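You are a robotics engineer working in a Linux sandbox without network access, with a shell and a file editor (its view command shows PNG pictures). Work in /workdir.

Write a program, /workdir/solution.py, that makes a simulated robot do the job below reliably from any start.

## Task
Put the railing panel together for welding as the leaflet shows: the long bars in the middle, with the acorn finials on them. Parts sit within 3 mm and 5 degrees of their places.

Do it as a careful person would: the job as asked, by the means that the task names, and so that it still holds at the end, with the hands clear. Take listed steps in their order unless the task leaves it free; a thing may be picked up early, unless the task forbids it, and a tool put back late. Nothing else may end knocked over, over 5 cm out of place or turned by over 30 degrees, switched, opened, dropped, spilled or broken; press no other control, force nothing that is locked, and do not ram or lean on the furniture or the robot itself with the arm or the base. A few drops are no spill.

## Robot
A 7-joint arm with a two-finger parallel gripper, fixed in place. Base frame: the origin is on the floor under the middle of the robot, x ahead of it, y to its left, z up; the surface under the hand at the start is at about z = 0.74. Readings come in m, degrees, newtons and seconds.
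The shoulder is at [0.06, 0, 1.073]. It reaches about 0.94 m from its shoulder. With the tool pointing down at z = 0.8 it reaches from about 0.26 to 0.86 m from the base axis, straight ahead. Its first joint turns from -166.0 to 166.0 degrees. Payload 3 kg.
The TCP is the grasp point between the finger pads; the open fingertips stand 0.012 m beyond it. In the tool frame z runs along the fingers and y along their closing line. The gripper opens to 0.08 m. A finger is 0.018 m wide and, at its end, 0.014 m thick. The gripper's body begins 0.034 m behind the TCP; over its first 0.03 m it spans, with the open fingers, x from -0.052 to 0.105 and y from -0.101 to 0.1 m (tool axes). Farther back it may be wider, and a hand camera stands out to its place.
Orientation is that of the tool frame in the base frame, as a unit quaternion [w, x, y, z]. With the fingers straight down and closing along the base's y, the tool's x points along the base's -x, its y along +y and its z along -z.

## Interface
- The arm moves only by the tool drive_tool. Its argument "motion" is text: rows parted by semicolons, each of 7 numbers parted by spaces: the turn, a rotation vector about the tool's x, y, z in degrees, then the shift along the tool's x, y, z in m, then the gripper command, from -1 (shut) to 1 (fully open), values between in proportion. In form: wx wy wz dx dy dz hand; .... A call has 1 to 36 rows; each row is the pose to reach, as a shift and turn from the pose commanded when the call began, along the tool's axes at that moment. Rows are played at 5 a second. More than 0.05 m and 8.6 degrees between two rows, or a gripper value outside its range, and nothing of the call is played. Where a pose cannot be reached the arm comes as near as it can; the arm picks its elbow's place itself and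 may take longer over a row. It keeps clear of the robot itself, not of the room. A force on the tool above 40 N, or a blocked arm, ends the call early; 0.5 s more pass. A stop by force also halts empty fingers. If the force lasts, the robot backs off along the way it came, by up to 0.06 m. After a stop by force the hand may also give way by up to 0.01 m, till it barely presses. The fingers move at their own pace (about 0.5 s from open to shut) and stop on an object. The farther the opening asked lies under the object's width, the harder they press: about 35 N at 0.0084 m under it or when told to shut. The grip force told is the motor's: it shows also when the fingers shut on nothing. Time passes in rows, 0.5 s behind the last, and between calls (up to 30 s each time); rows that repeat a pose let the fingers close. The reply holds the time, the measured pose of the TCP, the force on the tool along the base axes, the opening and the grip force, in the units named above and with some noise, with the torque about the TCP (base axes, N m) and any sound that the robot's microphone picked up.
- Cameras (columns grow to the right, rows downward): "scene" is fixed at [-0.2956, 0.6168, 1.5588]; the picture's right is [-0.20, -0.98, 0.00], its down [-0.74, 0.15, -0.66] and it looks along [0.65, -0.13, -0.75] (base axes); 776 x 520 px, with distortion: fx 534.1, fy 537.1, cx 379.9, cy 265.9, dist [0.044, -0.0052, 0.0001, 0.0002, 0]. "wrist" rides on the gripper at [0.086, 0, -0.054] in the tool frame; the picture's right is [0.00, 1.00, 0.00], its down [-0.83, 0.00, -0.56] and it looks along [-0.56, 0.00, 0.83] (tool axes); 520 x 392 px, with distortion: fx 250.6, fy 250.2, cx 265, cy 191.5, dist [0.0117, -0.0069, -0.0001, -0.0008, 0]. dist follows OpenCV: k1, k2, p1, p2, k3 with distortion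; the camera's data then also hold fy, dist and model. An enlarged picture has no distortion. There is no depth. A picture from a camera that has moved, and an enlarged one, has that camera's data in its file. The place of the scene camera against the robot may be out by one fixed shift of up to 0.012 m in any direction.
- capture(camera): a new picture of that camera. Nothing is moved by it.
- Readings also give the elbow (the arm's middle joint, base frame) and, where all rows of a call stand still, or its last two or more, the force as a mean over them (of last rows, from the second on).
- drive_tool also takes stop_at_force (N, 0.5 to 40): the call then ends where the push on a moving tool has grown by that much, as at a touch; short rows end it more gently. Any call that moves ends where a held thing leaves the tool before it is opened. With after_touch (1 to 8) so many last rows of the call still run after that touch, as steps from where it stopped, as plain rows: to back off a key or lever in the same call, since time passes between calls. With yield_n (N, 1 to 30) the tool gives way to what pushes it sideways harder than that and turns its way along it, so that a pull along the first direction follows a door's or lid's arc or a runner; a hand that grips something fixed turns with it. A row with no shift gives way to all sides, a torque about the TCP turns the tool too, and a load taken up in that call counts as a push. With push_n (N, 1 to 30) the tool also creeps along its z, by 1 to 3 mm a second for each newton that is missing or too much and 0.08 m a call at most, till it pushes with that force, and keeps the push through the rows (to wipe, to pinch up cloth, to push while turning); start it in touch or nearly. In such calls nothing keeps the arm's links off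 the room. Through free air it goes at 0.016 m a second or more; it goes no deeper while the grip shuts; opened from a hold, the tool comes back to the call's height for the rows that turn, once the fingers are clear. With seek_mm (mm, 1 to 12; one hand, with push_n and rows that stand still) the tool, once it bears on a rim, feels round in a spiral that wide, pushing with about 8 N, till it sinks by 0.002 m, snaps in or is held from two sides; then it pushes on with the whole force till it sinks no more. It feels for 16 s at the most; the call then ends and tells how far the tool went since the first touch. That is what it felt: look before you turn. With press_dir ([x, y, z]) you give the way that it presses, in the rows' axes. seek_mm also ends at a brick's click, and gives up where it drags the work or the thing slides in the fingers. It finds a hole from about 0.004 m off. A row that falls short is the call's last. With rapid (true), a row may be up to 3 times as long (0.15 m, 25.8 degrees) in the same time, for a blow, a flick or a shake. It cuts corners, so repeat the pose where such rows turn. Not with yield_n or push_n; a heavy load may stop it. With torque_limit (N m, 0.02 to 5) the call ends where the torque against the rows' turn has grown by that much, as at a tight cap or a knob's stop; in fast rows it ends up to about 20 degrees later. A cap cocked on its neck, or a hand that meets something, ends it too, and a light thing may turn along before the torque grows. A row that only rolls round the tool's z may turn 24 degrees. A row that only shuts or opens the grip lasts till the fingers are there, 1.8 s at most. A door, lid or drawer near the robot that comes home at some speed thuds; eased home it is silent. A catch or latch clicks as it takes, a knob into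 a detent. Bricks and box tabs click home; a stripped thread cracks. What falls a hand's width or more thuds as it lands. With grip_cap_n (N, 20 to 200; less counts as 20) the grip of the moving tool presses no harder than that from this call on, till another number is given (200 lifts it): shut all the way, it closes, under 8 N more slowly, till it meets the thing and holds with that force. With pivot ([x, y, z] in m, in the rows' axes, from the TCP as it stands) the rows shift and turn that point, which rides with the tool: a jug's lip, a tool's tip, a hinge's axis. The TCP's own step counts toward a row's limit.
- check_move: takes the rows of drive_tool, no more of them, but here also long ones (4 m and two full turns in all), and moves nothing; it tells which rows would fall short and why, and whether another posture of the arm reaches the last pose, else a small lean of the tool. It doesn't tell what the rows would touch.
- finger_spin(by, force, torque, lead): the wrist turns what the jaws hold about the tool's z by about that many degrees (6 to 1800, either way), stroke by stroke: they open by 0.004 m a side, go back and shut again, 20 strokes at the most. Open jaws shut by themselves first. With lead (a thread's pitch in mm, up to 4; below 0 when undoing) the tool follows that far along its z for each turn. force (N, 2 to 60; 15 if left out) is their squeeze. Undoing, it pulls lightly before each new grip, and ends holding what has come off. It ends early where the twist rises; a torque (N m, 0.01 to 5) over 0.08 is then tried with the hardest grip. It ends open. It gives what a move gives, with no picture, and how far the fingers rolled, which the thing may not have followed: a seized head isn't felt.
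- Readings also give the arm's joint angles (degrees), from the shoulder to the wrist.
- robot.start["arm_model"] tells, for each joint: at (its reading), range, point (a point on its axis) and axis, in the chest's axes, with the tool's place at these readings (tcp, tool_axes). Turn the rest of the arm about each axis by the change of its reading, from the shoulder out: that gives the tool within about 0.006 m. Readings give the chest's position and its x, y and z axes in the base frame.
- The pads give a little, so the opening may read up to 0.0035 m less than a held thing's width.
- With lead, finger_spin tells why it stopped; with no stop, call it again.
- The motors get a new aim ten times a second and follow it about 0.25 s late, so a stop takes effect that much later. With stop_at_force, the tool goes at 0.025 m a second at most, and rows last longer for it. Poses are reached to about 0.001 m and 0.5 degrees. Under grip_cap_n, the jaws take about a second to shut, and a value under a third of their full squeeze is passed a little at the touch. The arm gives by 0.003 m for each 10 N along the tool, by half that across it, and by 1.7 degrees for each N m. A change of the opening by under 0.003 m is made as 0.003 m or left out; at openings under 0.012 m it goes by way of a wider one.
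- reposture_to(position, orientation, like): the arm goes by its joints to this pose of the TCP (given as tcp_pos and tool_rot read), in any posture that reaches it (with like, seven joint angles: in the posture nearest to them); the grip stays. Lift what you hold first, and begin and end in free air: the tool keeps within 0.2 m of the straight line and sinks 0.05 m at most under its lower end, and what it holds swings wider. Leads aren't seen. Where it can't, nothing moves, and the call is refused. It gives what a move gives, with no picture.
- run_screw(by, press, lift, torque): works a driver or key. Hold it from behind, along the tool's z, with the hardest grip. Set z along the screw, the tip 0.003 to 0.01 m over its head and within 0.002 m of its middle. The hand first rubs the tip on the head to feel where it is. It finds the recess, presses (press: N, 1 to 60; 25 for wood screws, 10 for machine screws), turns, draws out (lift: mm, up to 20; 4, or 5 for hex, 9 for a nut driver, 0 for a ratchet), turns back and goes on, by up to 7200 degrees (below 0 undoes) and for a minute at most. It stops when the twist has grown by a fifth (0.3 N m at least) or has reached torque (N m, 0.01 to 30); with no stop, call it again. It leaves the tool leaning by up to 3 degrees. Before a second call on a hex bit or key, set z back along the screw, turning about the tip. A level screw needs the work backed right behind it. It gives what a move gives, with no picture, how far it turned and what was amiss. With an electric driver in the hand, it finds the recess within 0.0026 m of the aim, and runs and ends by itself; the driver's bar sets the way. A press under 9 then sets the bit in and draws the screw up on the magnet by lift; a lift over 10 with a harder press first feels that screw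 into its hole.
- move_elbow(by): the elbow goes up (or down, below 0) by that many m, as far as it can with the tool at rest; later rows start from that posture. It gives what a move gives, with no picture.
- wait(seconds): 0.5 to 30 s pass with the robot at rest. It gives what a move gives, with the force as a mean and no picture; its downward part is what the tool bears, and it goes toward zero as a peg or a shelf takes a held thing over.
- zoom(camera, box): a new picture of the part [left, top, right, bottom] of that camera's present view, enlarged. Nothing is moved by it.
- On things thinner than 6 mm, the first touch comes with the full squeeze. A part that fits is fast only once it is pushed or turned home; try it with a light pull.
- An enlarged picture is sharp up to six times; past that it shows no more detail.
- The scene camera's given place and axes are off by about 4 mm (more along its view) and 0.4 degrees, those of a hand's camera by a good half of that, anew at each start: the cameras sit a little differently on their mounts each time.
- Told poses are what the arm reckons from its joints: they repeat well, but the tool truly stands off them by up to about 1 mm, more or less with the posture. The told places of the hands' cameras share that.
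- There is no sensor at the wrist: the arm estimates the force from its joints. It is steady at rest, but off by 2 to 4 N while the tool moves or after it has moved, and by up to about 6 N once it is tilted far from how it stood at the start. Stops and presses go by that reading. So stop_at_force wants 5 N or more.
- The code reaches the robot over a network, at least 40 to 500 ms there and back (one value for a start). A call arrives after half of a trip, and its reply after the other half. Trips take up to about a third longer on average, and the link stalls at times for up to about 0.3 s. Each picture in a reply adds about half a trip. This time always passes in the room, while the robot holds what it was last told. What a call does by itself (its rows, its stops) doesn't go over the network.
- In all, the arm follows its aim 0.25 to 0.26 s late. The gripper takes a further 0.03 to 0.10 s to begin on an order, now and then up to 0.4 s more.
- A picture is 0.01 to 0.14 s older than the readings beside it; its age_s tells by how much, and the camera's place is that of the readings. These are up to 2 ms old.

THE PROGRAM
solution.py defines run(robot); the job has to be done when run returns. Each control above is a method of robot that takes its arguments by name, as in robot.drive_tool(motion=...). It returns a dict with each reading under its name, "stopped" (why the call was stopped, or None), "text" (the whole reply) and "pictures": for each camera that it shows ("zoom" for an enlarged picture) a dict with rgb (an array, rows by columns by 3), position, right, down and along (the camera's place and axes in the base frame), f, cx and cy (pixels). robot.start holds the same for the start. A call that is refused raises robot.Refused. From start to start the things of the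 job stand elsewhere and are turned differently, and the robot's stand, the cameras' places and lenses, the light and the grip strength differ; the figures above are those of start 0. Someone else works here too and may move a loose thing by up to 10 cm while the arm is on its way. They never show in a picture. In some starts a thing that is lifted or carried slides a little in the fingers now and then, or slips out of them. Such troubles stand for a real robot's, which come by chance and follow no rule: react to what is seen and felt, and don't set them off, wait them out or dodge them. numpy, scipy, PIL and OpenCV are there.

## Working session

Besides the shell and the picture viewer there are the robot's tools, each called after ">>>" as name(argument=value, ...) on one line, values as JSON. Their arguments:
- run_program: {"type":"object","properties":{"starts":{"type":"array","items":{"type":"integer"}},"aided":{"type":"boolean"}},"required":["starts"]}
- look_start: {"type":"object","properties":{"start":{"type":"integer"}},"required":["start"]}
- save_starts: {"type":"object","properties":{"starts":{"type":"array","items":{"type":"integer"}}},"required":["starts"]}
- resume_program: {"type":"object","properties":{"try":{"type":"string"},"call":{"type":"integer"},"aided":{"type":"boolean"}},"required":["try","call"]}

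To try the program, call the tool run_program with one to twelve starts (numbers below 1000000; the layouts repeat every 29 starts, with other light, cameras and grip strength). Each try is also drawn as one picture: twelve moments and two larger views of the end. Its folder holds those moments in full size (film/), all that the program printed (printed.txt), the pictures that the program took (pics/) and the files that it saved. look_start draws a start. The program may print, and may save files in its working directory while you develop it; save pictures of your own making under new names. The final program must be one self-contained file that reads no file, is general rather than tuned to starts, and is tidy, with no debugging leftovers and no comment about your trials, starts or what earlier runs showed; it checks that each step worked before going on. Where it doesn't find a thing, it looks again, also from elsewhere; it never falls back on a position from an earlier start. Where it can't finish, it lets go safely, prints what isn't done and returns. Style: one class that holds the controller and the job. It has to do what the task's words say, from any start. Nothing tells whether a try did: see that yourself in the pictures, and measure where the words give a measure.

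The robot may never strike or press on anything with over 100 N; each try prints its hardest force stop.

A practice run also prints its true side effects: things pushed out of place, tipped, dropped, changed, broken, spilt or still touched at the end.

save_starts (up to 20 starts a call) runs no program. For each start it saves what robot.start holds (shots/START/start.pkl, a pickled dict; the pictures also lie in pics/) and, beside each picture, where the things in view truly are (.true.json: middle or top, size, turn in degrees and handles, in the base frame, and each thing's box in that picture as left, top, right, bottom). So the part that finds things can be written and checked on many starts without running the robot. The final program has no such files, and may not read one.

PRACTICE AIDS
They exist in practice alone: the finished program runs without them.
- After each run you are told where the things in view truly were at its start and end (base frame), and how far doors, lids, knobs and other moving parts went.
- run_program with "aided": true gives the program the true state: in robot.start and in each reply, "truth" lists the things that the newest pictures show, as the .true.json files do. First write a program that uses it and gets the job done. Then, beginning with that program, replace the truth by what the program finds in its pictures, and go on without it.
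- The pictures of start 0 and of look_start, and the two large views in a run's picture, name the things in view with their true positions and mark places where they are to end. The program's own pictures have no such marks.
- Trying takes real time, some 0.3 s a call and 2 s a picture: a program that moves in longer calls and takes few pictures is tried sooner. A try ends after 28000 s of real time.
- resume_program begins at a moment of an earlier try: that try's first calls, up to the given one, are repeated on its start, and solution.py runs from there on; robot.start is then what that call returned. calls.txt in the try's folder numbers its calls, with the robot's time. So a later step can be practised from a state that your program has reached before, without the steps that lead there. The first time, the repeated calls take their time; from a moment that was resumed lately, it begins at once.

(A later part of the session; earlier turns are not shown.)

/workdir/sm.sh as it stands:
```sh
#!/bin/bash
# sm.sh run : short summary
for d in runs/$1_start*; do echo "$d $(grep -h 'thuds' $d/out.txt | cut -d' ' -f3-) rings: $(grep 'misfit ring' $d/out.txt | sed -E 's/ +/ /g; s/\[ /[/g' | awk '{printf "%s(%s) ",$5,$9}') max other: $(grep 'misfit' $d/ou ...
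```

```bash
cd /workdir && wc -l src/*.py && ./sm.sh 025 2>&1 | tail -80
```

```text
    50 src/body.py
     3 src/cam14.py
   334 src/detect.py
    29 src/drops.py
    53 src/exp1.py
    51 src/exp1b.py
    21 src/exp2.py
    41 src/exp3.py
    26 src/exp4.py
    16 src/exp5.py
    21 src/exp6.py
    14 src/exp7.py
   105 src/geo.py
   670 src/main.py
   296 src/plan.py
    22 src/rec.py
   140 src/shapes.py
    60 src/tail.py
   233 src/vision.py
  2185 total
runs/025_start20 thuds [] rings: 0.52(0.5) 0.19(0.4) 0.27(0.1)  max other: 0.53 0.83
runs/025_start21 thuds [] rings: 0.24(-0.1) 0.18(0.2) 0.46(1.1)  max other: 0.57 0.73
runs/025_start22 thuds [] rings: 0.45(0.6) 0.55(-1.6) 0.35(0.6)  max other: 0.5 0.73
runs/025_start23 thuds [] rings: 0.28(0.6) 0.64(-0.2) 0.21(-0.3)  max other: 1.09 1.12
runs/025_start24 thuds [] rings: 0.49(-0.6) 0.98(1.) 0.16(-0.4)  max other: 0.39 0.56
runs/025_start45 thuds [] rings: 0.46(0.8) 0.28(-0.6) 0.31(0.4)  max other: 0.47 0.52
runs/025_start46 thuds [] rings:  max other: 0.22 0.23
runs/025_start48 thuds [] rings: 0.57(-1.1) 0.4(-0.3) 0.59(-1.3)  max other: 0.56 0.57
```

```bash
cd /workdir && cat src/main.py
```

```text
class Setback(Exception):
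    """A step did not work, and the table has to be looked over before the next attempt."""


class PanelBuilder:
    """Drives the arm and builds the railing panel."""

    TABLE_HEIGHT = 0.74
    SMALL_PARTS = ("sleeve", "ring", "ball finial", "acorn finial")
    # Where successive attempts at a place aim: mm along and across the panel.
    AIMS = ((0, 0), (0, 0), (0, 1.2), (0, -1.2), (1.2, 0), (-1.2, 0))

    def __init__(self, robot):
        self.robot = robot
        self.read(robot.start)
        self.aim, self.opening = (self.p, self.axes), 0.08
        camera = robot.start["pictures"]["wrist"]
        self.lens = Record(eye=(camera["position"] - self.p) @ self.axes, f=camera["f"], centre=np.array([camera["cx"], camera["cy"]]),
                           axes=self.axes.T @ np.column_stack([camera[name] for name in ("right", "down", "along")]),
                           size=np.array(camera["rgb"].shape[1::-1]))
        self.mount, self.floor = np.zeros(6), self.TABLE_HEIGHT
        self.table = self.base = self.load = None
        self.fixtures, self.loose, self.placed = [], [], []
        self.surveys = self.setbacks = 0
        self.mishap = self.p

    # Moving

    def read(self, reply):
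        w, x, y, z = reply["tool_rot"]
        self.p, self.axes = np.array(reply["tcp_pos"]), Rotation.from_quat([x, y, z, w]).as_matrix()
        self.width, self.elbow, self.joints = reply["width"], np.array(reply["elbow"]), reply["joint angles"]

    def play(self, poses, step=0.04, **options):
        """Goes through poses in steps of at most the given length; false if a force ended that early."""
        rows, (p, axes) = [], self.aim
        for next_p, next_axes in poses:
            rotation = turn_vector(axes.T @ next_axes)
            count = int(max(np.linalg.norm(next_p - p) / step, turn_between(axes, next_axes) / 8.2)) + 1
            rows += [(p + (next_p - p) * t, axes @ turn(rotation * t)) for t in np.arange(1, count + 1) / count]
            p, axes = next_p, next_axes
        while rows:
            p, axes = self.aim
            count = 1
            while count < min(len(rows), 36) and turn_between(axes, rows[count][1]) < 165:
                count += 1
            batch, rows = rows[:count], rows[count:]
            numbers = [[*np.degrees(turn_vector(axes.T @ a)), *((q - p) @ axes), self.opening / 0.04 - 1] for q, a in batch]
            reply = self.robot.drive_tool(motion="; ".join(" ".join(f"{n:.5f}" for n in row) for row in numbers), **options)
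            self.read(reply)
            astray = np.linalg.norm(self.p - batch[-1][0]) > 0.012 or turn_between(self.axes, batch[-1][1]) > 4
            self.aim = (self.p, self.axes) if reply["stopped"] or astray else batch[-1]
            if self.load and (self.width < 0.008 or "left the tool" in str(reply["stopped"])):
                kind, self.load, self.mishap = self.load.kind, None, self.p
                raise Setback(f"the {kind} slipped out of the fingers")
            if reply["stopped"] or astray:
                return False
        return True

    def go(self, *poses, step=0.04):
        """Goes through poses in free air and comes to rest at the last, where the reckoned aim is trued by the readings."""
        if not self.play([*poses, poses[-1]], step):
            raise Setback("the arm was stopped on its way")
        p, axes = self.aim
        self.aim = (p + 0.25 * (self.p - p), turn(0.25 * turn_vector(self.axes @ axes.T)) @ axes)

    def feel(self, p, axes, force):
        """Creeps straight down to a pose from over it; false if it met something before."""
        if self.play([(np.append(p[:2], self.aim[0][2] - 0.001), axes), (p, axes)], 0.005, stop_at_force=force):
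            return True
        self.aim = (np.append(p[:2], self.p[2]), axes)
        return False

    def rise(self, height):
        self.go((self.aim[0] + height * UP, self.aim[1]), step=0.012)

    def set_opening(self, opening):
        self.opening = min(opening, 0.08)
        self.play([self.aim])

    def safe_height(self, p, axes, points):
        """The least height at which the arm, and what it holds, pass well over everything at a place."""
        margin, widest = 0.02, max(self.width, self.opening)
        frames = [(p, axes, np.vstack([finger_boxes(-2 * margin, widest + 2 * margin, margin) + [[0], [1]] * UP * 0.012, grown(PALM, margin)]))]
        if self.load:
            half = self.load.shape.half
            frames.append((p + axes @ self.load.p, axes @ self.load.axes, grown(np.array([[-half, half]]), margin)))
        over_table = self.floor + 0.035 - min(lowest(*frame) for frame in frames)
        return p[2] + max(over_table, -headroom(frames + arm_frames(p, axes, margin), points))

    def fly(self, p, axes):
        """Rises, swings round the robot over all that is in the way, and ends at a pose or as far above it as is safe."""
        ends = [self.aim, (p, axes)]
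        places = np.array([[bearing(q), radius_of(q)] for q, _ in ends])
        attitudes = np.array([attitude(a) for _, a in ends])
        attitudes[:, 0] = places[:, 0] + 225 + wrap(attitudes[:, 0] - places[:, 0] - 225)
        if abs(attitudes[1, 0] - attitudes[0, 0]) > 40:
            attitudes = np.array([attitudes[0], attitudes[0] * [1, 0, 0], attitudes[1] * [1, 0, 0], attitudes[1]])
        turned = np.append(0, np.cumsum(np.linalg.norm(np.diff(attitudes, axis=0), axis=1) + 1e-3))
        length = np.hypot(np.radians(places[1, 0] - places[0, 0]) * places[:, 1].max(), places[1, 1] - places[0, 1])
        points, route, needs = tops(self.obstacles()), [], []
        for t in np.linspace(0, 1, int(max(length / 0.03, turned[-1] / 7.5)) + 2):
            lean = pointing(*(np.interp(t * turned[-1], turned, column) for column in attitudes.T))
            q = polar(*(places[0] + t * (places[1] - places[0])), self.aim[0][2] + t * (p[2] - self.aim[0][2]))
            if 0 < t < 1:
                q = within_reach(np.append(q[:2], min(self.aim[0][2], p[2])) if self.load else q, lean)
            route.append((q, lean))
            needs.append(max(self.safe_height(q, lean, points), q[2]))
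        needs = ndimage.maximum_filter1d(needs, 3)
        heights = np.minimum(np.maximum.accumulate(needs), np.maximum.accumulate(needs[::-1])[::-1])
        self.go(*[(np.append(q[:2], z), lean) for (q, lean), z in zip(route[:1] + route, [heights[0], *heights])])
        if self.elbow[2] < posture(self.p, self.axes).elbow[2] - 0.02:
            self.read(self.robot.move_elbow(by=0.2))

    def travel(self, p, axes):
        """Flies over a pose whose way down is known to be free, and sinks to it."""
        self.fly(p, axes)
        if self.p[2] > p[2] + 0.003:
            self.go((p, axes), step=0.025)

    def withdraw(self):
        """Goes to a place high over the table."""
        self.fly(polar(bearing(self.p), 0.54, self.floor + 0.34), pointing(bearing(self.p) + 225))

    def unwind(self):
        """Brings the first and third joints back to their middle once they have drifted far against each other."""
        if abs(self.joints[2]) > 55:
            self.withdraw()
            x, y, z, w = Rotation.from_matrix(self.axes).as_quat()
            like = [bearing(self.p), self.joints[1] * np.cos(np.radians(self.joints[2])), 0.0, *self.joints[3:]]
            with contextlib.suppress(self.robot.Refused):
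                self.read(self.robot.reposture_to(position=self.p.tolist(), orientation=[w, x, y, z], like=like))
                self.aim = (self.p, self.axes)

    # What is known

    def seat(self, place):
        """The part as it sits at a place in the panel."""
        return thing(place.kind, self.base.p + self.base.axes @ place.centre, self.base.axes @ place.axes)

    def panel(self):
        return [self.base, *map(self.seat, self.placed)] if self.base else []

    def obstacles(self, without=None):
        return self.fixtures + self.panel() + [part for part in self.loose if part is not without]

    def held(self):
        """A list of the held part, where it is now; empty if there is none."""
        return [moved(self.load, self.p + self.axes @ self.load.p, self.axes @ self.load.axes)] if self.load else []

    def open_places(self):
        """The places that are still to be filled, in the leaflet's order."""
        return [place for place in SLOTS if not any(place is other for other in self.placed)]

    def missing(self, kind):
        """How many parts of a kind are neither in the panel, nor in the hand, nor known to lie about."""
        return sum(place.kind == kind for place in SLOTS) - sum(body.kind == kind for body in self.placed + self.loose + self.held())

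    def missing_bars(self):
        return [kind for kind in ("long bar", "short bar") if self.missing(kind) > 0]

    # Seeing

    def look(self, target=None, radius=0.0):
        """A wrist picture: the whole view, or enlarged to a radius around a target."""
        size = self.lens.size
        centre, half = size / 2, size / 2
        if target is not None:
            pixel, depth = project(self.lens, (target - self.p) @ self.axes)
            half = half * np.clip(radius * self.lens.f / depth / half[1], 1 / 6, 1)
            centre = np.clip(pixel, half, size - half)
        reply = self.robot.zoom(camera="wrist", box=[int(round(n)) for n in (*(centre - half), *(centre + half))])
        return wrist_view(reply["pictures"]["zoom"], self.mount, self.p, self.axes, self.width, self.held())

    def sweep(self):
        """Pictures of the whole table from above, taken from other places each time."""
        radius, offset = ((0.58, 0), (0.66, 11), (0.6, -6), (0.7, 5))[self.surveys % 4]
        self.surveys += 1
        first, views = bearing(self.base.p if self.base else self.p) + offset, []
        for way, rows in ((-1, slice(0, 50)), (1, slice(60, 170))):
            for angle in first + 22 * way * np.arange(way > 0, 6):
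                if abs(angle) > 120:
                    break
                self.unwind()
                self.fly(polar(angle, radius, self.floor + 0.33), pointing(angle + 270, 22))
                views.append(self.look())
                if (blueness(views[-1])[rows] > 0.3).mean() < 0.2:
                    break
        return views

    def examine(self, p, radius=0.07, across=None):
        """Two enlarged pictures of a place from above; from the two sides of a block, if one is given."""
        heading = bearing(p) + 270
        if across:
            heading = bearing(p) + 245 + wrap(heading_of(across.axes[:, 1]) - bearing(p) - 245, 180)
        axes, views = pointing(heading, 22), []
        for ahead, aside in ((0.01, 0.03), (-0.13, -0.03)):
            q = p + ahead * level(heading) + aside * (-1) ** self.surveys * level(heading + 90)
            self.fly(within_reach(polar(bearing(q), max(radius_of(q), 0.36), max(self.floor + 0.22, p[2] + 0.14)), axes), axes)
            views.append(self.look(p, radius))
        return views

    def find_base(self, views):
        """Finds the table, the leaflet and the base."""
        self.table = find_table(views, self.floor)
        self.fixtures = find_leaflet(views, self.table) + [body for body in self.fixtures if body.shape.tone == "wood"]
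        if self.base and self.refit_base(best_views(views, self.base.p)):
            return
        found = find_block("base", views, self.table, self.fixtures)
        if not found:
            raise Setback("the base is not to be seen")
        self.base = found[0]

    def refit_base(self, views, search=True):
        """Measures the base again where it was, and searches near there if need be; false if it is not found."""
        start = moved(self.base, np.append(self.base.p[:2], self.floor))
        base, share = fit(start, views, self.panel()[1:], [(d, 0.001) for d in FLAT] + [(UP, 0.0007)], [(UP, 0.12)], 0.005)
        if share < 0.6 and search:
            base, share = best_of([(base, share + 0.05), settle(start, views, self.panel()[1:], 0.008)])[0]
        if share > 0.5:
            self.base = base
        return share > 0.5

    def calibrate(self):
        """Finds how the wrist camera sits on its mount from pictures of the base in several attitudes."""
        views, middle = [], self.base.p + BASE_TOP * UP
        for heading, pitch in ((270, 30), (330, 0), (255, 0), (180, 0), (105, 0), (105, 30)):
            self.fly(middle + 0.21 * UP, pointing(bearing(middle) + heading, pitch))
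            views.append(self.look(middle, 0.12))
        mount, base, share = calibrate(moved(self.base, np.append(self.base.p[:2], self.floor)), views)
        if share < 0.55:
            raise Setback("the base does not look the same from all sides")
        self.mount, self.base, self.floor = mount, base, base.p[2]

    def find_bars(self, rack):
        """Notes the bars that stand in a rack."""
        others = [part for part in self.loose if not ("bar" in part.kind and part.axes[2, 2] > 0.9 and distance(rack, part.p) < 0.07)]
        self.loose = others + rack_bars(rack, "long bar")
        views = self.examine(rack.p + 0.14 * UP, 0.1, rack)
        self.loose = others
        self.loose += bars_in(rack, views, self.table, self.obstacles())

    def find_lying(self, kind, views):
        """Notes a rail or a bar that lies on the table, flat or propped on something; false if there is none."""
        rest, known = steady_rests(kind, self.floor)[0], self.obstacles()
        body, match, _ = spot_block(rest, views, self.table, known)
        if match < 0.3:
            return False
        close = self.examine(body.p, 0.17) + best_views(views, body.p, 2)
        clear = [telling(view, self.table, known) for view in close]
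        flat = moved(body, np.append(body.p[:2], rest.p[2]))

        def rated(part, share, doubt=0.0):
            return part, share + overlap(part, close, self.table, clear) - doubt

        guesses = [body, rolled(flat, 90)] if kind == "rail" else [body]
        part, merit = best_of(rated(*refind(guess, close, known, 0.012)) for guess in guesses)[0]
        if merit < 1.52:
            propped = find_propped(flat, close, known, (0, 0.012, 0.025, 0.04, 0.06, 0.08))
            part, merit = best_of([(part, merit), rated(*propped, 0.1)])[0]
        if found := merit + match > 1.6:
            self.loose.append(part)
        return found

    def study(self, p):
        """Looks closely at a place and notes the parts that are there; returns the pictures."""
        views = self.examine(p)
        for seed in places_near(p, 0.05, strange_places(views, self.table, self.obstacles())) + [p] * bool(self.missing_bars()):
            if not taken(seed, self.obstacles()):
                part, merit = identify(seed, views, self.table, self.obstacles(), [*self.SMALL_PARTS, *self.missing_bars()])
                if merit > 0.52:
                    self.loose.append(part)
        return views

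    def find_small_things(self, places):
        """Studies places in turn; what is seen there but is no part is noted as something to keep away from."""
< truncated lines 279-406 >
...((p + 0.07 * UP, axes), (p + next_height * UP, axes), step=0.02)
        if not self.feel(p, axes, 9):
            if self.p[2] > p[2] + 0.002:
                raise Setback(f"the hand met something on its way to the {part.kind}")
            self.rise(0.001)
        self.set_opening(0.0)
        if abs(self.width + 0.0005 - move.grip.width) > 0.0045:
            raise Setback(f"the fingers did not close on the {part.kind}")
        self.loose = [other for other in self.loose if other is not move.part]
        self.load = moved(part, -move.grip.p @ move.grip.axes, move.grip.axes.T)
        self.rise(0.035)

    def way_down(self, goal):
        """How to let the held part go at a goal, as it sits in the fingers now; None if the hand has no room."""
        grip = hold(-self.load.p @ self.load.axes, self.load.axes.T, self.width + 0.0005, 0)
        return plan_release(goal, grip, tops(neighbours(goal.body.p, self.obstacles(), 0.4)), self.floor, 60, self.axes)[1]

    def way_in(self, place, seat):
        release = self.way_down(Record(body=seat, fall=place.fall, care=place.care, lift=place.entry + 0.02))
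        if not release:
            raise Setback(f"the hand has no room to set the {place.kind} in")
        return release

    def beside_panel(self, p, gap):
        """A point to the side of the panel: on the hand's side, unless the table ends there."""
        across = self.base.axes[:, 1] * np.copysign(gap, (self.p - self.base.p) @ self.base.axes[:, 1])
        return max((p + across, p - across), key=lambda q: min(table_inset(self.table, q), 0.03))

    def line_up(self, place):
        """Brings the held part just over the way into its place; returns how to let it go there.

        The place is measured in the same pictures as the part, unless the part would hide it or the camera look level."""
        lift, seat = UP * (place.entry + 0.02), self.seat(place)
        mouth = seat.p + lift - UP * (np.abs(seat.axes[2]) @ seat.shape.half)
        release = self.way_in(place, seat)
        heading, pitch, _ = attitude(release.axes)
        in_sight = place.kind != "rail" and -32 < pitch < 22
        if place.kind == "rail":
            self.fly(within_reach(self.beside_panel(release.p + lift + 0.08 * UP, 0.14), release.axes), release.axes)
            views = [self.look()]
            if not self.measure_load(views) or abs(self.held()[0].axes[2, 0]) > 0.25:
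                raise Setback("the rail hangs askew in the fingers")
            seat = self.locate(place, views)
        elif np.linalg.norm((release.p - self.p)[:2]) > 0.1:
            self.fly(within_reach(self.beside_panel(release.p + lift, 0.09), release.axes), release.axes)
        if place.kind != "rail" and not in_sight:
            self.fly(release.p + lift - 0.032 * level(heading), pointing(heading, max(pitch, 15)))
            seat = self.locate(place, [self.look(), self.look(mouth - 0.02 * UP, 0.04)])
        for _ in range(4):
            self.travel(release.p + lift, release.axes)
            views = [self.look()] if place.kind == "rail" else [self.look(), self.look(mouth, 0.04)]
            if not self.measure_load(views):
                raise Setback(f"the {place.kind} sits askew in the fingers")
            if in_sight:
                seat = self.locate(place, views)
            release = self.way_in(place, seat)
            if np.linalg.norm(release.p + lift - self.p) < 0.008 and turn_between(self.axes, release.axes) < 4:
                return release
        raise Setback(f"the {place.kind} does not hold still in the fingers")

    def insert(self, place):
        """Lowers the held part into its place as far as the hand has room, and lets it go."""
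        for aim in self.AIMS:
            release = self.line_up(place)
            p, axes = release.p + self.base.axes @ [*aim, 0] / 1000, release.axes
            self.go((p + UP * (place.entry + 0.006), axes))
            mouth = self.load.p - axes[2] * (np.abs(place.axes[2]) @ self.load.shape.half)
            miss = (self.p - self.aim[0] + (self.axes - self.aim[1]) @ mouth) * [1, 1, 0]
            self.feel(p - miss + UP * (release.rise or -0.002), axes, 9)
            if place.kind == "rail":
                self.measure_load([self.look()])
            if self.p[2] < p[2] + release.rise + 0.005 and (place.kind != "rail" or abs(self.held()[0].axes[2, 0]) < 0.03):
                self.let_go()
                return
            self.rise(0.01)
        raise Setback(f"the {place.kind} does not go in")

    def let_go(self):
        """Eases the fingers so that they guide the part as it sinks, then opens them and draws them off."""
        self.load, width = None, self.width
        self.set_opening(width + 0.0013)
        self.set_opening(width + GAPE)
        away = UP if abs(self.axes[2, 1]) < 0.3 else -self.axes[:, 2]
        self.go((self.aim[0] + 0.03 * away, self.aim[1]), step=0.012)

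    def set_down(self, goal):
        """Puts the held part down on a free spot of the table; false if the hand can't hold it that way."""
        if not (release := self.way_down(goal)):
            return False
        self.travel(release.p + 0.05 * UP, release.axes)
        view = self.look()
        measured = self.measure_load([view])
        things = [q for q in strange_places([view], self.table, self.obstacles() + self.held(), outlined) if distance(goal.body, q) < 0.04]
        if not things:
            if not (release := self.way_down(goal)):
                return False
            self.travel(release.p + (0.02 if measured else 0.05) * UP, release.axes)
            self.feel(release.p + UP * (release.rise - 0.0005), release.axes, 7)
            if not measured or self.p[2] < release.p[2] + release.rise + 0.006:
                self.let_go()
                self.loose.append(goal.body)
                return True
        self.fixtures += [thing("unknown", q) for q in things or [goal.body.p]]
        raise Setback(f"the spot for the {self.load.kind} is taken")

    def resting_places(self, part, rests=None, fall=0.003):
        """Goals for each way a part can rest, on a few free spots of the table where it can be taken again; the best spots first."""
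        points, goals = tops(self.obstacles(without=part)), []
        spots = [polar(bearing(self.base.p) + a, r, 0) for a in range(-80, 81, 4) for r in np.arange(0.44, 0.7, 0.03)]
        for rest in rests or steady_rests(part.kind, self.floor):
            drop = max(fall, 0.018 * (part.kind == "sleeve" and stands(rest)))
            for heading in (90, 270, 135, 45, 225, 315, 0, 180)[:1 if stands(rest) else 8]:
                bodies = [moved(rest, rest.p + spot, turn(UP * np.radians(bearing(spot) + heading)) @ rest.axes) for spot in spots]
                rated = [(body, ease - 0.1 * np.linalg.norm(body.p - part.p)) for body in bodies
                         for room, ease in [comfort(body, points, self.base, self.table)] if room > 0.045]
                for rank in range(4):
                    for best, _ in best_of(rated):
                        goals.append((rank, Record(body=best, fall=drop, care=1000, lift=0.05)))
                        rated = [pair for pair in rated if np.linalg.norm(pair[0].p - best.p) > 0.1]
        return [goal for _, goal in sorted(goals, key=lambda pair: pair[0])]

    def put_aside(self):
        """Empties the hand on a free spot of the table: with the part at rest if that can be, else as it hangs."""
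        for part in self.held():
            hanging = moved(part, UP * (self.floor - (part.shape.skin @ part.axes[2]).min()))
            if not any(map(self.set_down, itertools.chain(self.resting_places(part), self.resting_places(part, [hanging], 0.03)))):
                raise Setback(f"there is no spot to put the {part.kind} down")

    def push_clear(self, part):
        """Slides a part that can't be gripped to where it lies more freely; false if there is no way to."""
        if not (push := plan_push(part, self.obstacles(without=part), self.base, self.table)):
            return False
        self.opening = push.opening
        self.travel(push.p + 0.06 * UP, push.axes)
        if self.feel(push.p - push.dip * UP, push.axes, 9) or self.p[2] < push.p[2]:
            self.set_opening(push.squeeze)
            self.play([(np.append(p[:2], self.aim[0][2]), axes) for p, axes in push.path], 0.005, stop_at_force=14)
            self.set_opening(push.opening)
            self.go((self.aim[0] - push.run_up / 2 * unit(push.shift), self.aim[1]))
        self.rise(0.05)
        self.set_opening(0.06)
        self.survey()
        return True

    def carry(self, part, goals):
        """Moves a part to the first of some goals on the table that the hand can bring it to; false if there is none."""
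        for goal in goals:
            if move := plan_move([part], goal, self.obstacles(), self.floor)[1]:
                self.pick(move)
                if not self.set_down(goal):
                    self.put_aside()
                return True
        return False

    def restage(self, part, good_for=lambda body: True):
        """Moves a part to a spot that serves the purpose better; false if there is no way to.

        A rail that stands on its edge is let go so far atilt that it falls flat."""
        points = tops(neighbours(part.p, self.obstacles(without=part), 0.4))
        if not any(plan_pick(part, grip, points, self.floor, 60)[1] for grip in HOLDS[part.kind]):
            return False
        if part.kind != "rail" or abs(part.axes[2, 2]) > 0.5:
            return self.carry(part, (goal for goal in self.resting_places(part) if good_for(goal.body)))
        goals = self.resting_places(part, [rolled(standing("rail", self.floor), 55)], 0.015)
        if carried := self.carry(part, sorted(goals, key=lambda goal: plan_move([part], goal, self.obstacles(), self.floor)[0])[:1]):
            self.survey()
        return carried

    def bring_closer(self, part, place):
        """Moves a part to a spot from which it can go to a place, or else to one from which it can go to such a spot."""
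        others = self.obstacles(without=part)

        def direct(body):
            return self.plan_for([body], place, others)[1]

        if self.restage(part, direct):
            return True
        handy = [goal for goal in self.resting_places(part, steady_rests(part.kind, self.floor)[:1])[:8] if direct(goal.body)]
        return self.restage(part, lambda body: any(plan_move([body], goal, others, self.floor)[1] for goal in handy))

    def plan_for(self, parts, place, bodies):
        """The best move of one of the parts to a place, with some of the allowed slide kept in hand; and its cost."""
        goal = Record(body=self.seat(place), fall=max(place.fall - 0.004, 0), care=place.care, lift=place.entry + 0.02)
        return plan_move(parts, goal, bodies, self.floor)

    def make_room(self):
        """Before the bars go up, moves the parts that they would keep the hand from."""
        for part in [part for part in self.loose if "bar" not in part.kind and distance(self.base, part.p) < 0.16]:
            step = max(k for k, place in enumerate(SLOTS) if place.kind == part.kind)
            later = [*self.fixtures, self.base, *map(self.seat, SLOTS[:step])]
            nearer = moved(part, part.p + 0.008 * level(heading_of(self.base.p - part.p)))
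            if not self.plan_for([nearer], SLOTS[step], later)[1]:
                self.restage(part, lambda body: self.plan_for([body], SLOTS[step], later)[1])

    def prepare(self, place):
        """The move that brings a part to a place; a part that lies badly, or another one in its way, is put aside first."""
        if self.setbacks == 2 and place.kind in self.SMALL_PARTS and not any(part.kind == place.kind for part in self.loose):
            self.search_ledges(place.kind)
        for part in [part for part in self.loose if distance(thing("room", self.base.p, self.base.axes, OVER_BASE), tops([part])).min() < 0]:
            if any(part is other for other in self.loose) and not self.restage(part):
                self.push_clear(part)
        for _ in range(6):
            parts = sorted((part for part in self.loose if part.kind == place.kind), key=lambda part: radius_of(part.p))
            if not parts:
                raise Setback(f"no {place.kind} is to be seen")
            if move := self.plan_for(parts, place, self.obstacles())[1]:
                return move
            if not any(self.bring_closer(part, place) for part in parts):
                in_the_way = [other for part in parts for other in neighbours(part.p, self.loose, 0.06) if other.kind != place.kind]
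                if not any(map(self.restage, in_the_way)) and not any(map(self.push_clear, parts)):
                    break
        raise Setback(f"the hand cannot get at the {place.kind}")

    def install(self, place):
        """Brings a part to its place and checks that it sits there; one that sits a little off is set in again."""
        self.unwind()
        if not self.placed:
            self.make_room()
        move = self.prepare(place)
        for _ in range(3):
            self.pick(move)
            self.insert(place)
            self.placed.append(place)
            misfit, part = self.misfit(place)
            if misfit < 1:
                return
            self.placed.pop()
            if misfit == np.inf:
                raise Setback(f"the {place.kind} is not seen at its place")
            if not (move := self.plan_for([part], place, self.obstacles())[1]):
                break
        print(f"The {place.kind} sits a little off its place.")
        self.placed.append(place)

    def clear_hand(self):
        """Gets the hand away from where a step failed, and empties it."""
        if not self.load:
            self.set_opening(self.opening or max(self.width + TIGHT_GAPE, 0.03))
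        self.rise(0.03)
        self.put_aside()

    def attempt(self, *steps):
        """Takes steps in turn; false if one of them met a setback."""
        try:
            for step in steps:
                step()
        except (Setback, self.robot.Refused) as setback:
            print(f"Setback: {setback}.")
            self.setbacks += 1
            return False
        return True

    def assemble(self):
        while places := self.open_places():
            self.install(places[0])
            self.setbacks = 0

    def build(self):
        """Does the job, starting over with a fresh look after each setback, and leaves the hand empty and clear."""
        done = self.attempt(self.survey, self.assemble)
        while not done and self.setbacks < 8:
            done = self.attempt(self.clear_hand, self.survey, self.assemble)
        any(self.attempt(self.clear_hand, self.withdraw) for _ in range(3))
        if places := self.open_places():
            print("Not done:", ", ".join(place.kind for place in places))
```

```bash
cd /workdir && sed -n 276,410p src/main.py
```

```text
    def find_small_things(self, places):
        """Studies places in turn; what is seen there but is no part is noted as something to keep away from."""
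        studies = []
        while places := [p for p in places if not taken(p, self.obstacles())]:
            nearest = min(places, key=lambda p: np.linalg.norm(p - self.p))
            studies.append((nearest, self.study(nearest)))
            places = [p for p in places if np.linalg.norm(p - nearest) > 0.025]
        for p, views in studies:
            seeds = places_near(p, 0.05, strange_places(views, self.table, self.obstacles()))
            self.fixtures += [thing("unknown", seed) for seed in seeds]

    def search_ledges(self, kind):
        """Looks for a small part on top of the panel, the rack and the tray, around where the last part was lost."""
        known = [body for body in self.obstacles() if body.kind != "unknown"]
        seeds = sorted((p for p in ledges(known) if not taken(p, known)), key=lambda p: np.linalg.norm((p - self.mishap)[:2]))[:70]
        while seeds:
            middle, views = seeds[0], self.examine(seeds[0])
            part, merit = best_of(identify(p, views, self.table, known, [kind]) for p in seeds if np.linalg.norm(p - middle) < 0.05)[0]
            if merit > 0.58:
                self.fixtures = [body for body in self.fixtures if body.kind != "unknown" or distance(body, part.p) > 0.05]
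                self.loose.append(part)
                return
            seeds = [p for p in seeds if np.linalg.norm(p - middle) >= 0.05]

    def find_large_things(self, views):
        """Notes the tray, the rack, the bars and the rails, and keeps the parts that have stayed where they were."""
        before, self.loose = self.loose, []
        for kind in ("tray", "rack"):
            others = [body for body in self.fixtures if body.kind != kind]
            if found := find_block(kind, views, self.table, others + self.panel()):
                self.fixtures = others + found
        self.loose = [part for part in before if still_there(part, views, self.table, self.obstacles() + before)]
        for rack in [body for body in self.fixtures if body.kind == "rack"]:
            if self.missing_bars():
                self.find_bars(rack)
        for kind in ("rail", "long bar", "short bar"):
            while self.missing(kind) > 0 and self.find_lying(kind, views):
                pass

    def check_panel(self):
        """Looks whether the part that was under way has got to its place, and whether the rings and finials are still at theirs."""
        for place in self.open_places()[:1]:
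            if self.missing(place.kind) > 0 and self.misfit(place)[0] < 3:
                self.placed.append(place)
        for place in [place for place in self.placed if self.missing(place.kind) < 0]:
            if self.misfit(place)[0] > 3:
                self.placed = [other for other in self.placed if other is not place]

    def survey(self):
        """Looks over the whole table and notes where everything is."""
        views = self.sweep()
        self.find_base(views)
        if not self.mount.any():
            self.calibrate()
            for view in views:
                mount_view(view, self.mount)
                view.fields.pop("table")
            self.find_base(views)
        earlier = [part.p for part in self.loose if part.kind in self.SMALL_PARTS]
        self.find_large_things(views)
        self.find_small_things(strange_places(views, self.table, self.obstacles()) + earlier)
        if self.missing_bars():
            self.find_small_things(strange_places(views, self.table, self.obstacles(), height=0.13))
        self.check_panel()

    def measure_load(self, views):
        """Measures how the held part sits in the fingers; false if it cannot be made out."""
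        views = [Record(**{**vars(view), "usable": view.frame}) for view in views]
        x, y, z = self.axes.T
        covers, (part,) = [views[0].hand, *self.panel()], self.held()
        best = (None, 0.0)
        for angles, enough in (((0,), 0.75), ((2, 5), 0.58), ((9, 14, 20, 30), 0.58), (range(36, 91, 6), 0.0)):
            for swivel in (turn(y * np.radians(angle)) for angle in np.union1d(angles, np.negative(angles))):
                guess = slide(moved(part, self.p + swivel @ (part.p - self.p), swivel @ part.axes), views, covers, [x, z], 0.008)[0]
                fitted = fit(guess, views, covers, [(x, 0.002), (z, 0.002), (y, 0.001)], [(y, 3), (x, 1), (z, 0.3)], 0.002)
                best = max(best, fitted, key=lambda pair: pair[1])
            if best[1] > enough:
                break
        part, share = best
        if measured := share > 0.53:
            self.load = moved(part, (part.p - self.p) @ self.axes, self.axes.T @ part.axes)
        return measured

    def locate(self, place, views):
        """Where pictures show a place, going by the base and by the tips of the bars that guide the part."""
        found, shifts = self.refit_base(views, search=not place.guides), []
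        for k in place.guides:
            bar = thing(BARS[k], self.base.p + self.base.axes @ [HOLES[k], 0, (BAR_FOOT + BAR_TOPS[k]) / 2])
            covers = [body for body in self.panel() + self.held() if np.linalg.norm(body.p - bar.p) > 0.001]
            tip = slide(tip_of(bar), views, covers, FLAT, 0.004)[0]
            tip, share = fit(tip, views, covers, [(d, 0.003) for d in FLAT] + [(UP, 0.0003)])
            if share > 0.55:
                shifts.append((tip.p - bar.p) * [1, 1, 0])
        if not found and len(shifts) < max(len(place.guides) / 2, 1):
            raise Setback("the base is not where it was")
        seat = self.seat(place)
        return moved(seat, seat.p + np.mean(shifts, axis=0)) if shifts and not (found and place.kind == "ring") else seat

    def misfit(self, place):
        """By how many tolerances pictures show a part off its place, infinite if they don't show it there; and the part."""
        seat = self.seat(place)
        views = self.examine(seat.p, seat.shape.reach + 0.02, self.base)
        covers = [self.base, *(self.seat(other) for other in self.placed if other is not place)]
        turns = [(UP, 5)] if place.kind in ("ring", "rail") else [(d, 1) for d in FLAT]
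        guesses = (seat, slide(seat, views, covers, FLAT, 0.008 if place.kind == "ring" else 0.003)[0])
        part, share = best_of(fit(guess, views, covers, [(d, 0.002) for d in FLAT] + [(UP, 0.001)], turns) for guess in guesses)[0]
        return max(np.linalg.norm(part.p - seat.p) / 0.003, turn_between(part.axes, seat.axes) / 5) if share > 0.45 else np.inf, part

    # Handling

    def pick(self, move):
        """Takes a part, looking at it and at the room around it on the way down."""
        part, others = move.part, self.obstacles(without=move.part)
        p, axes, self.opening = move.pick
        near = neighbours(part.p, others, 0.15)
        just_over = tops([part])[:, 2].max() + 0.007 - lowest(p, axes, finger_boxes(self.opening, self.opening))
        self.travel(p + 0.075 * UP, axes)
        for next_height in (just_over, 0):
            view = self.look()
            seen, share = refind(part, [view], near, 0.012)
            if share < 0.33 or share + overlap(seen, [view], self.table, [telling(view, self.table, others)]) < 1:
                if self.setbacks < 4:
                    raise Setback(f"the {part.kind} is not where it was")
                seen = part
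            if self.setbacks < 2 and places_near(p, 0.07, strange_places([view], self.table, others + [seen], outlined)):
                raise Setback(f"something new lies next to the {part.kind}")
            change = seen.axes @ part.axes.T
            p, axes, part = np.append((seen.p + change @ (p - part.p))[:2], p[2]), change @ axes, seen
            if next_height:
                self.go((p + 0.07 * UP, axes), (p + next_height * UP, axes), step=0.02)
        if not self.feel(p, axes, 9):
            if self.p[2] > p[2] + 0.002:
                raise Setback(f"the hand met something on its way to the {part.kind}")
            self.rise(0.001)
```

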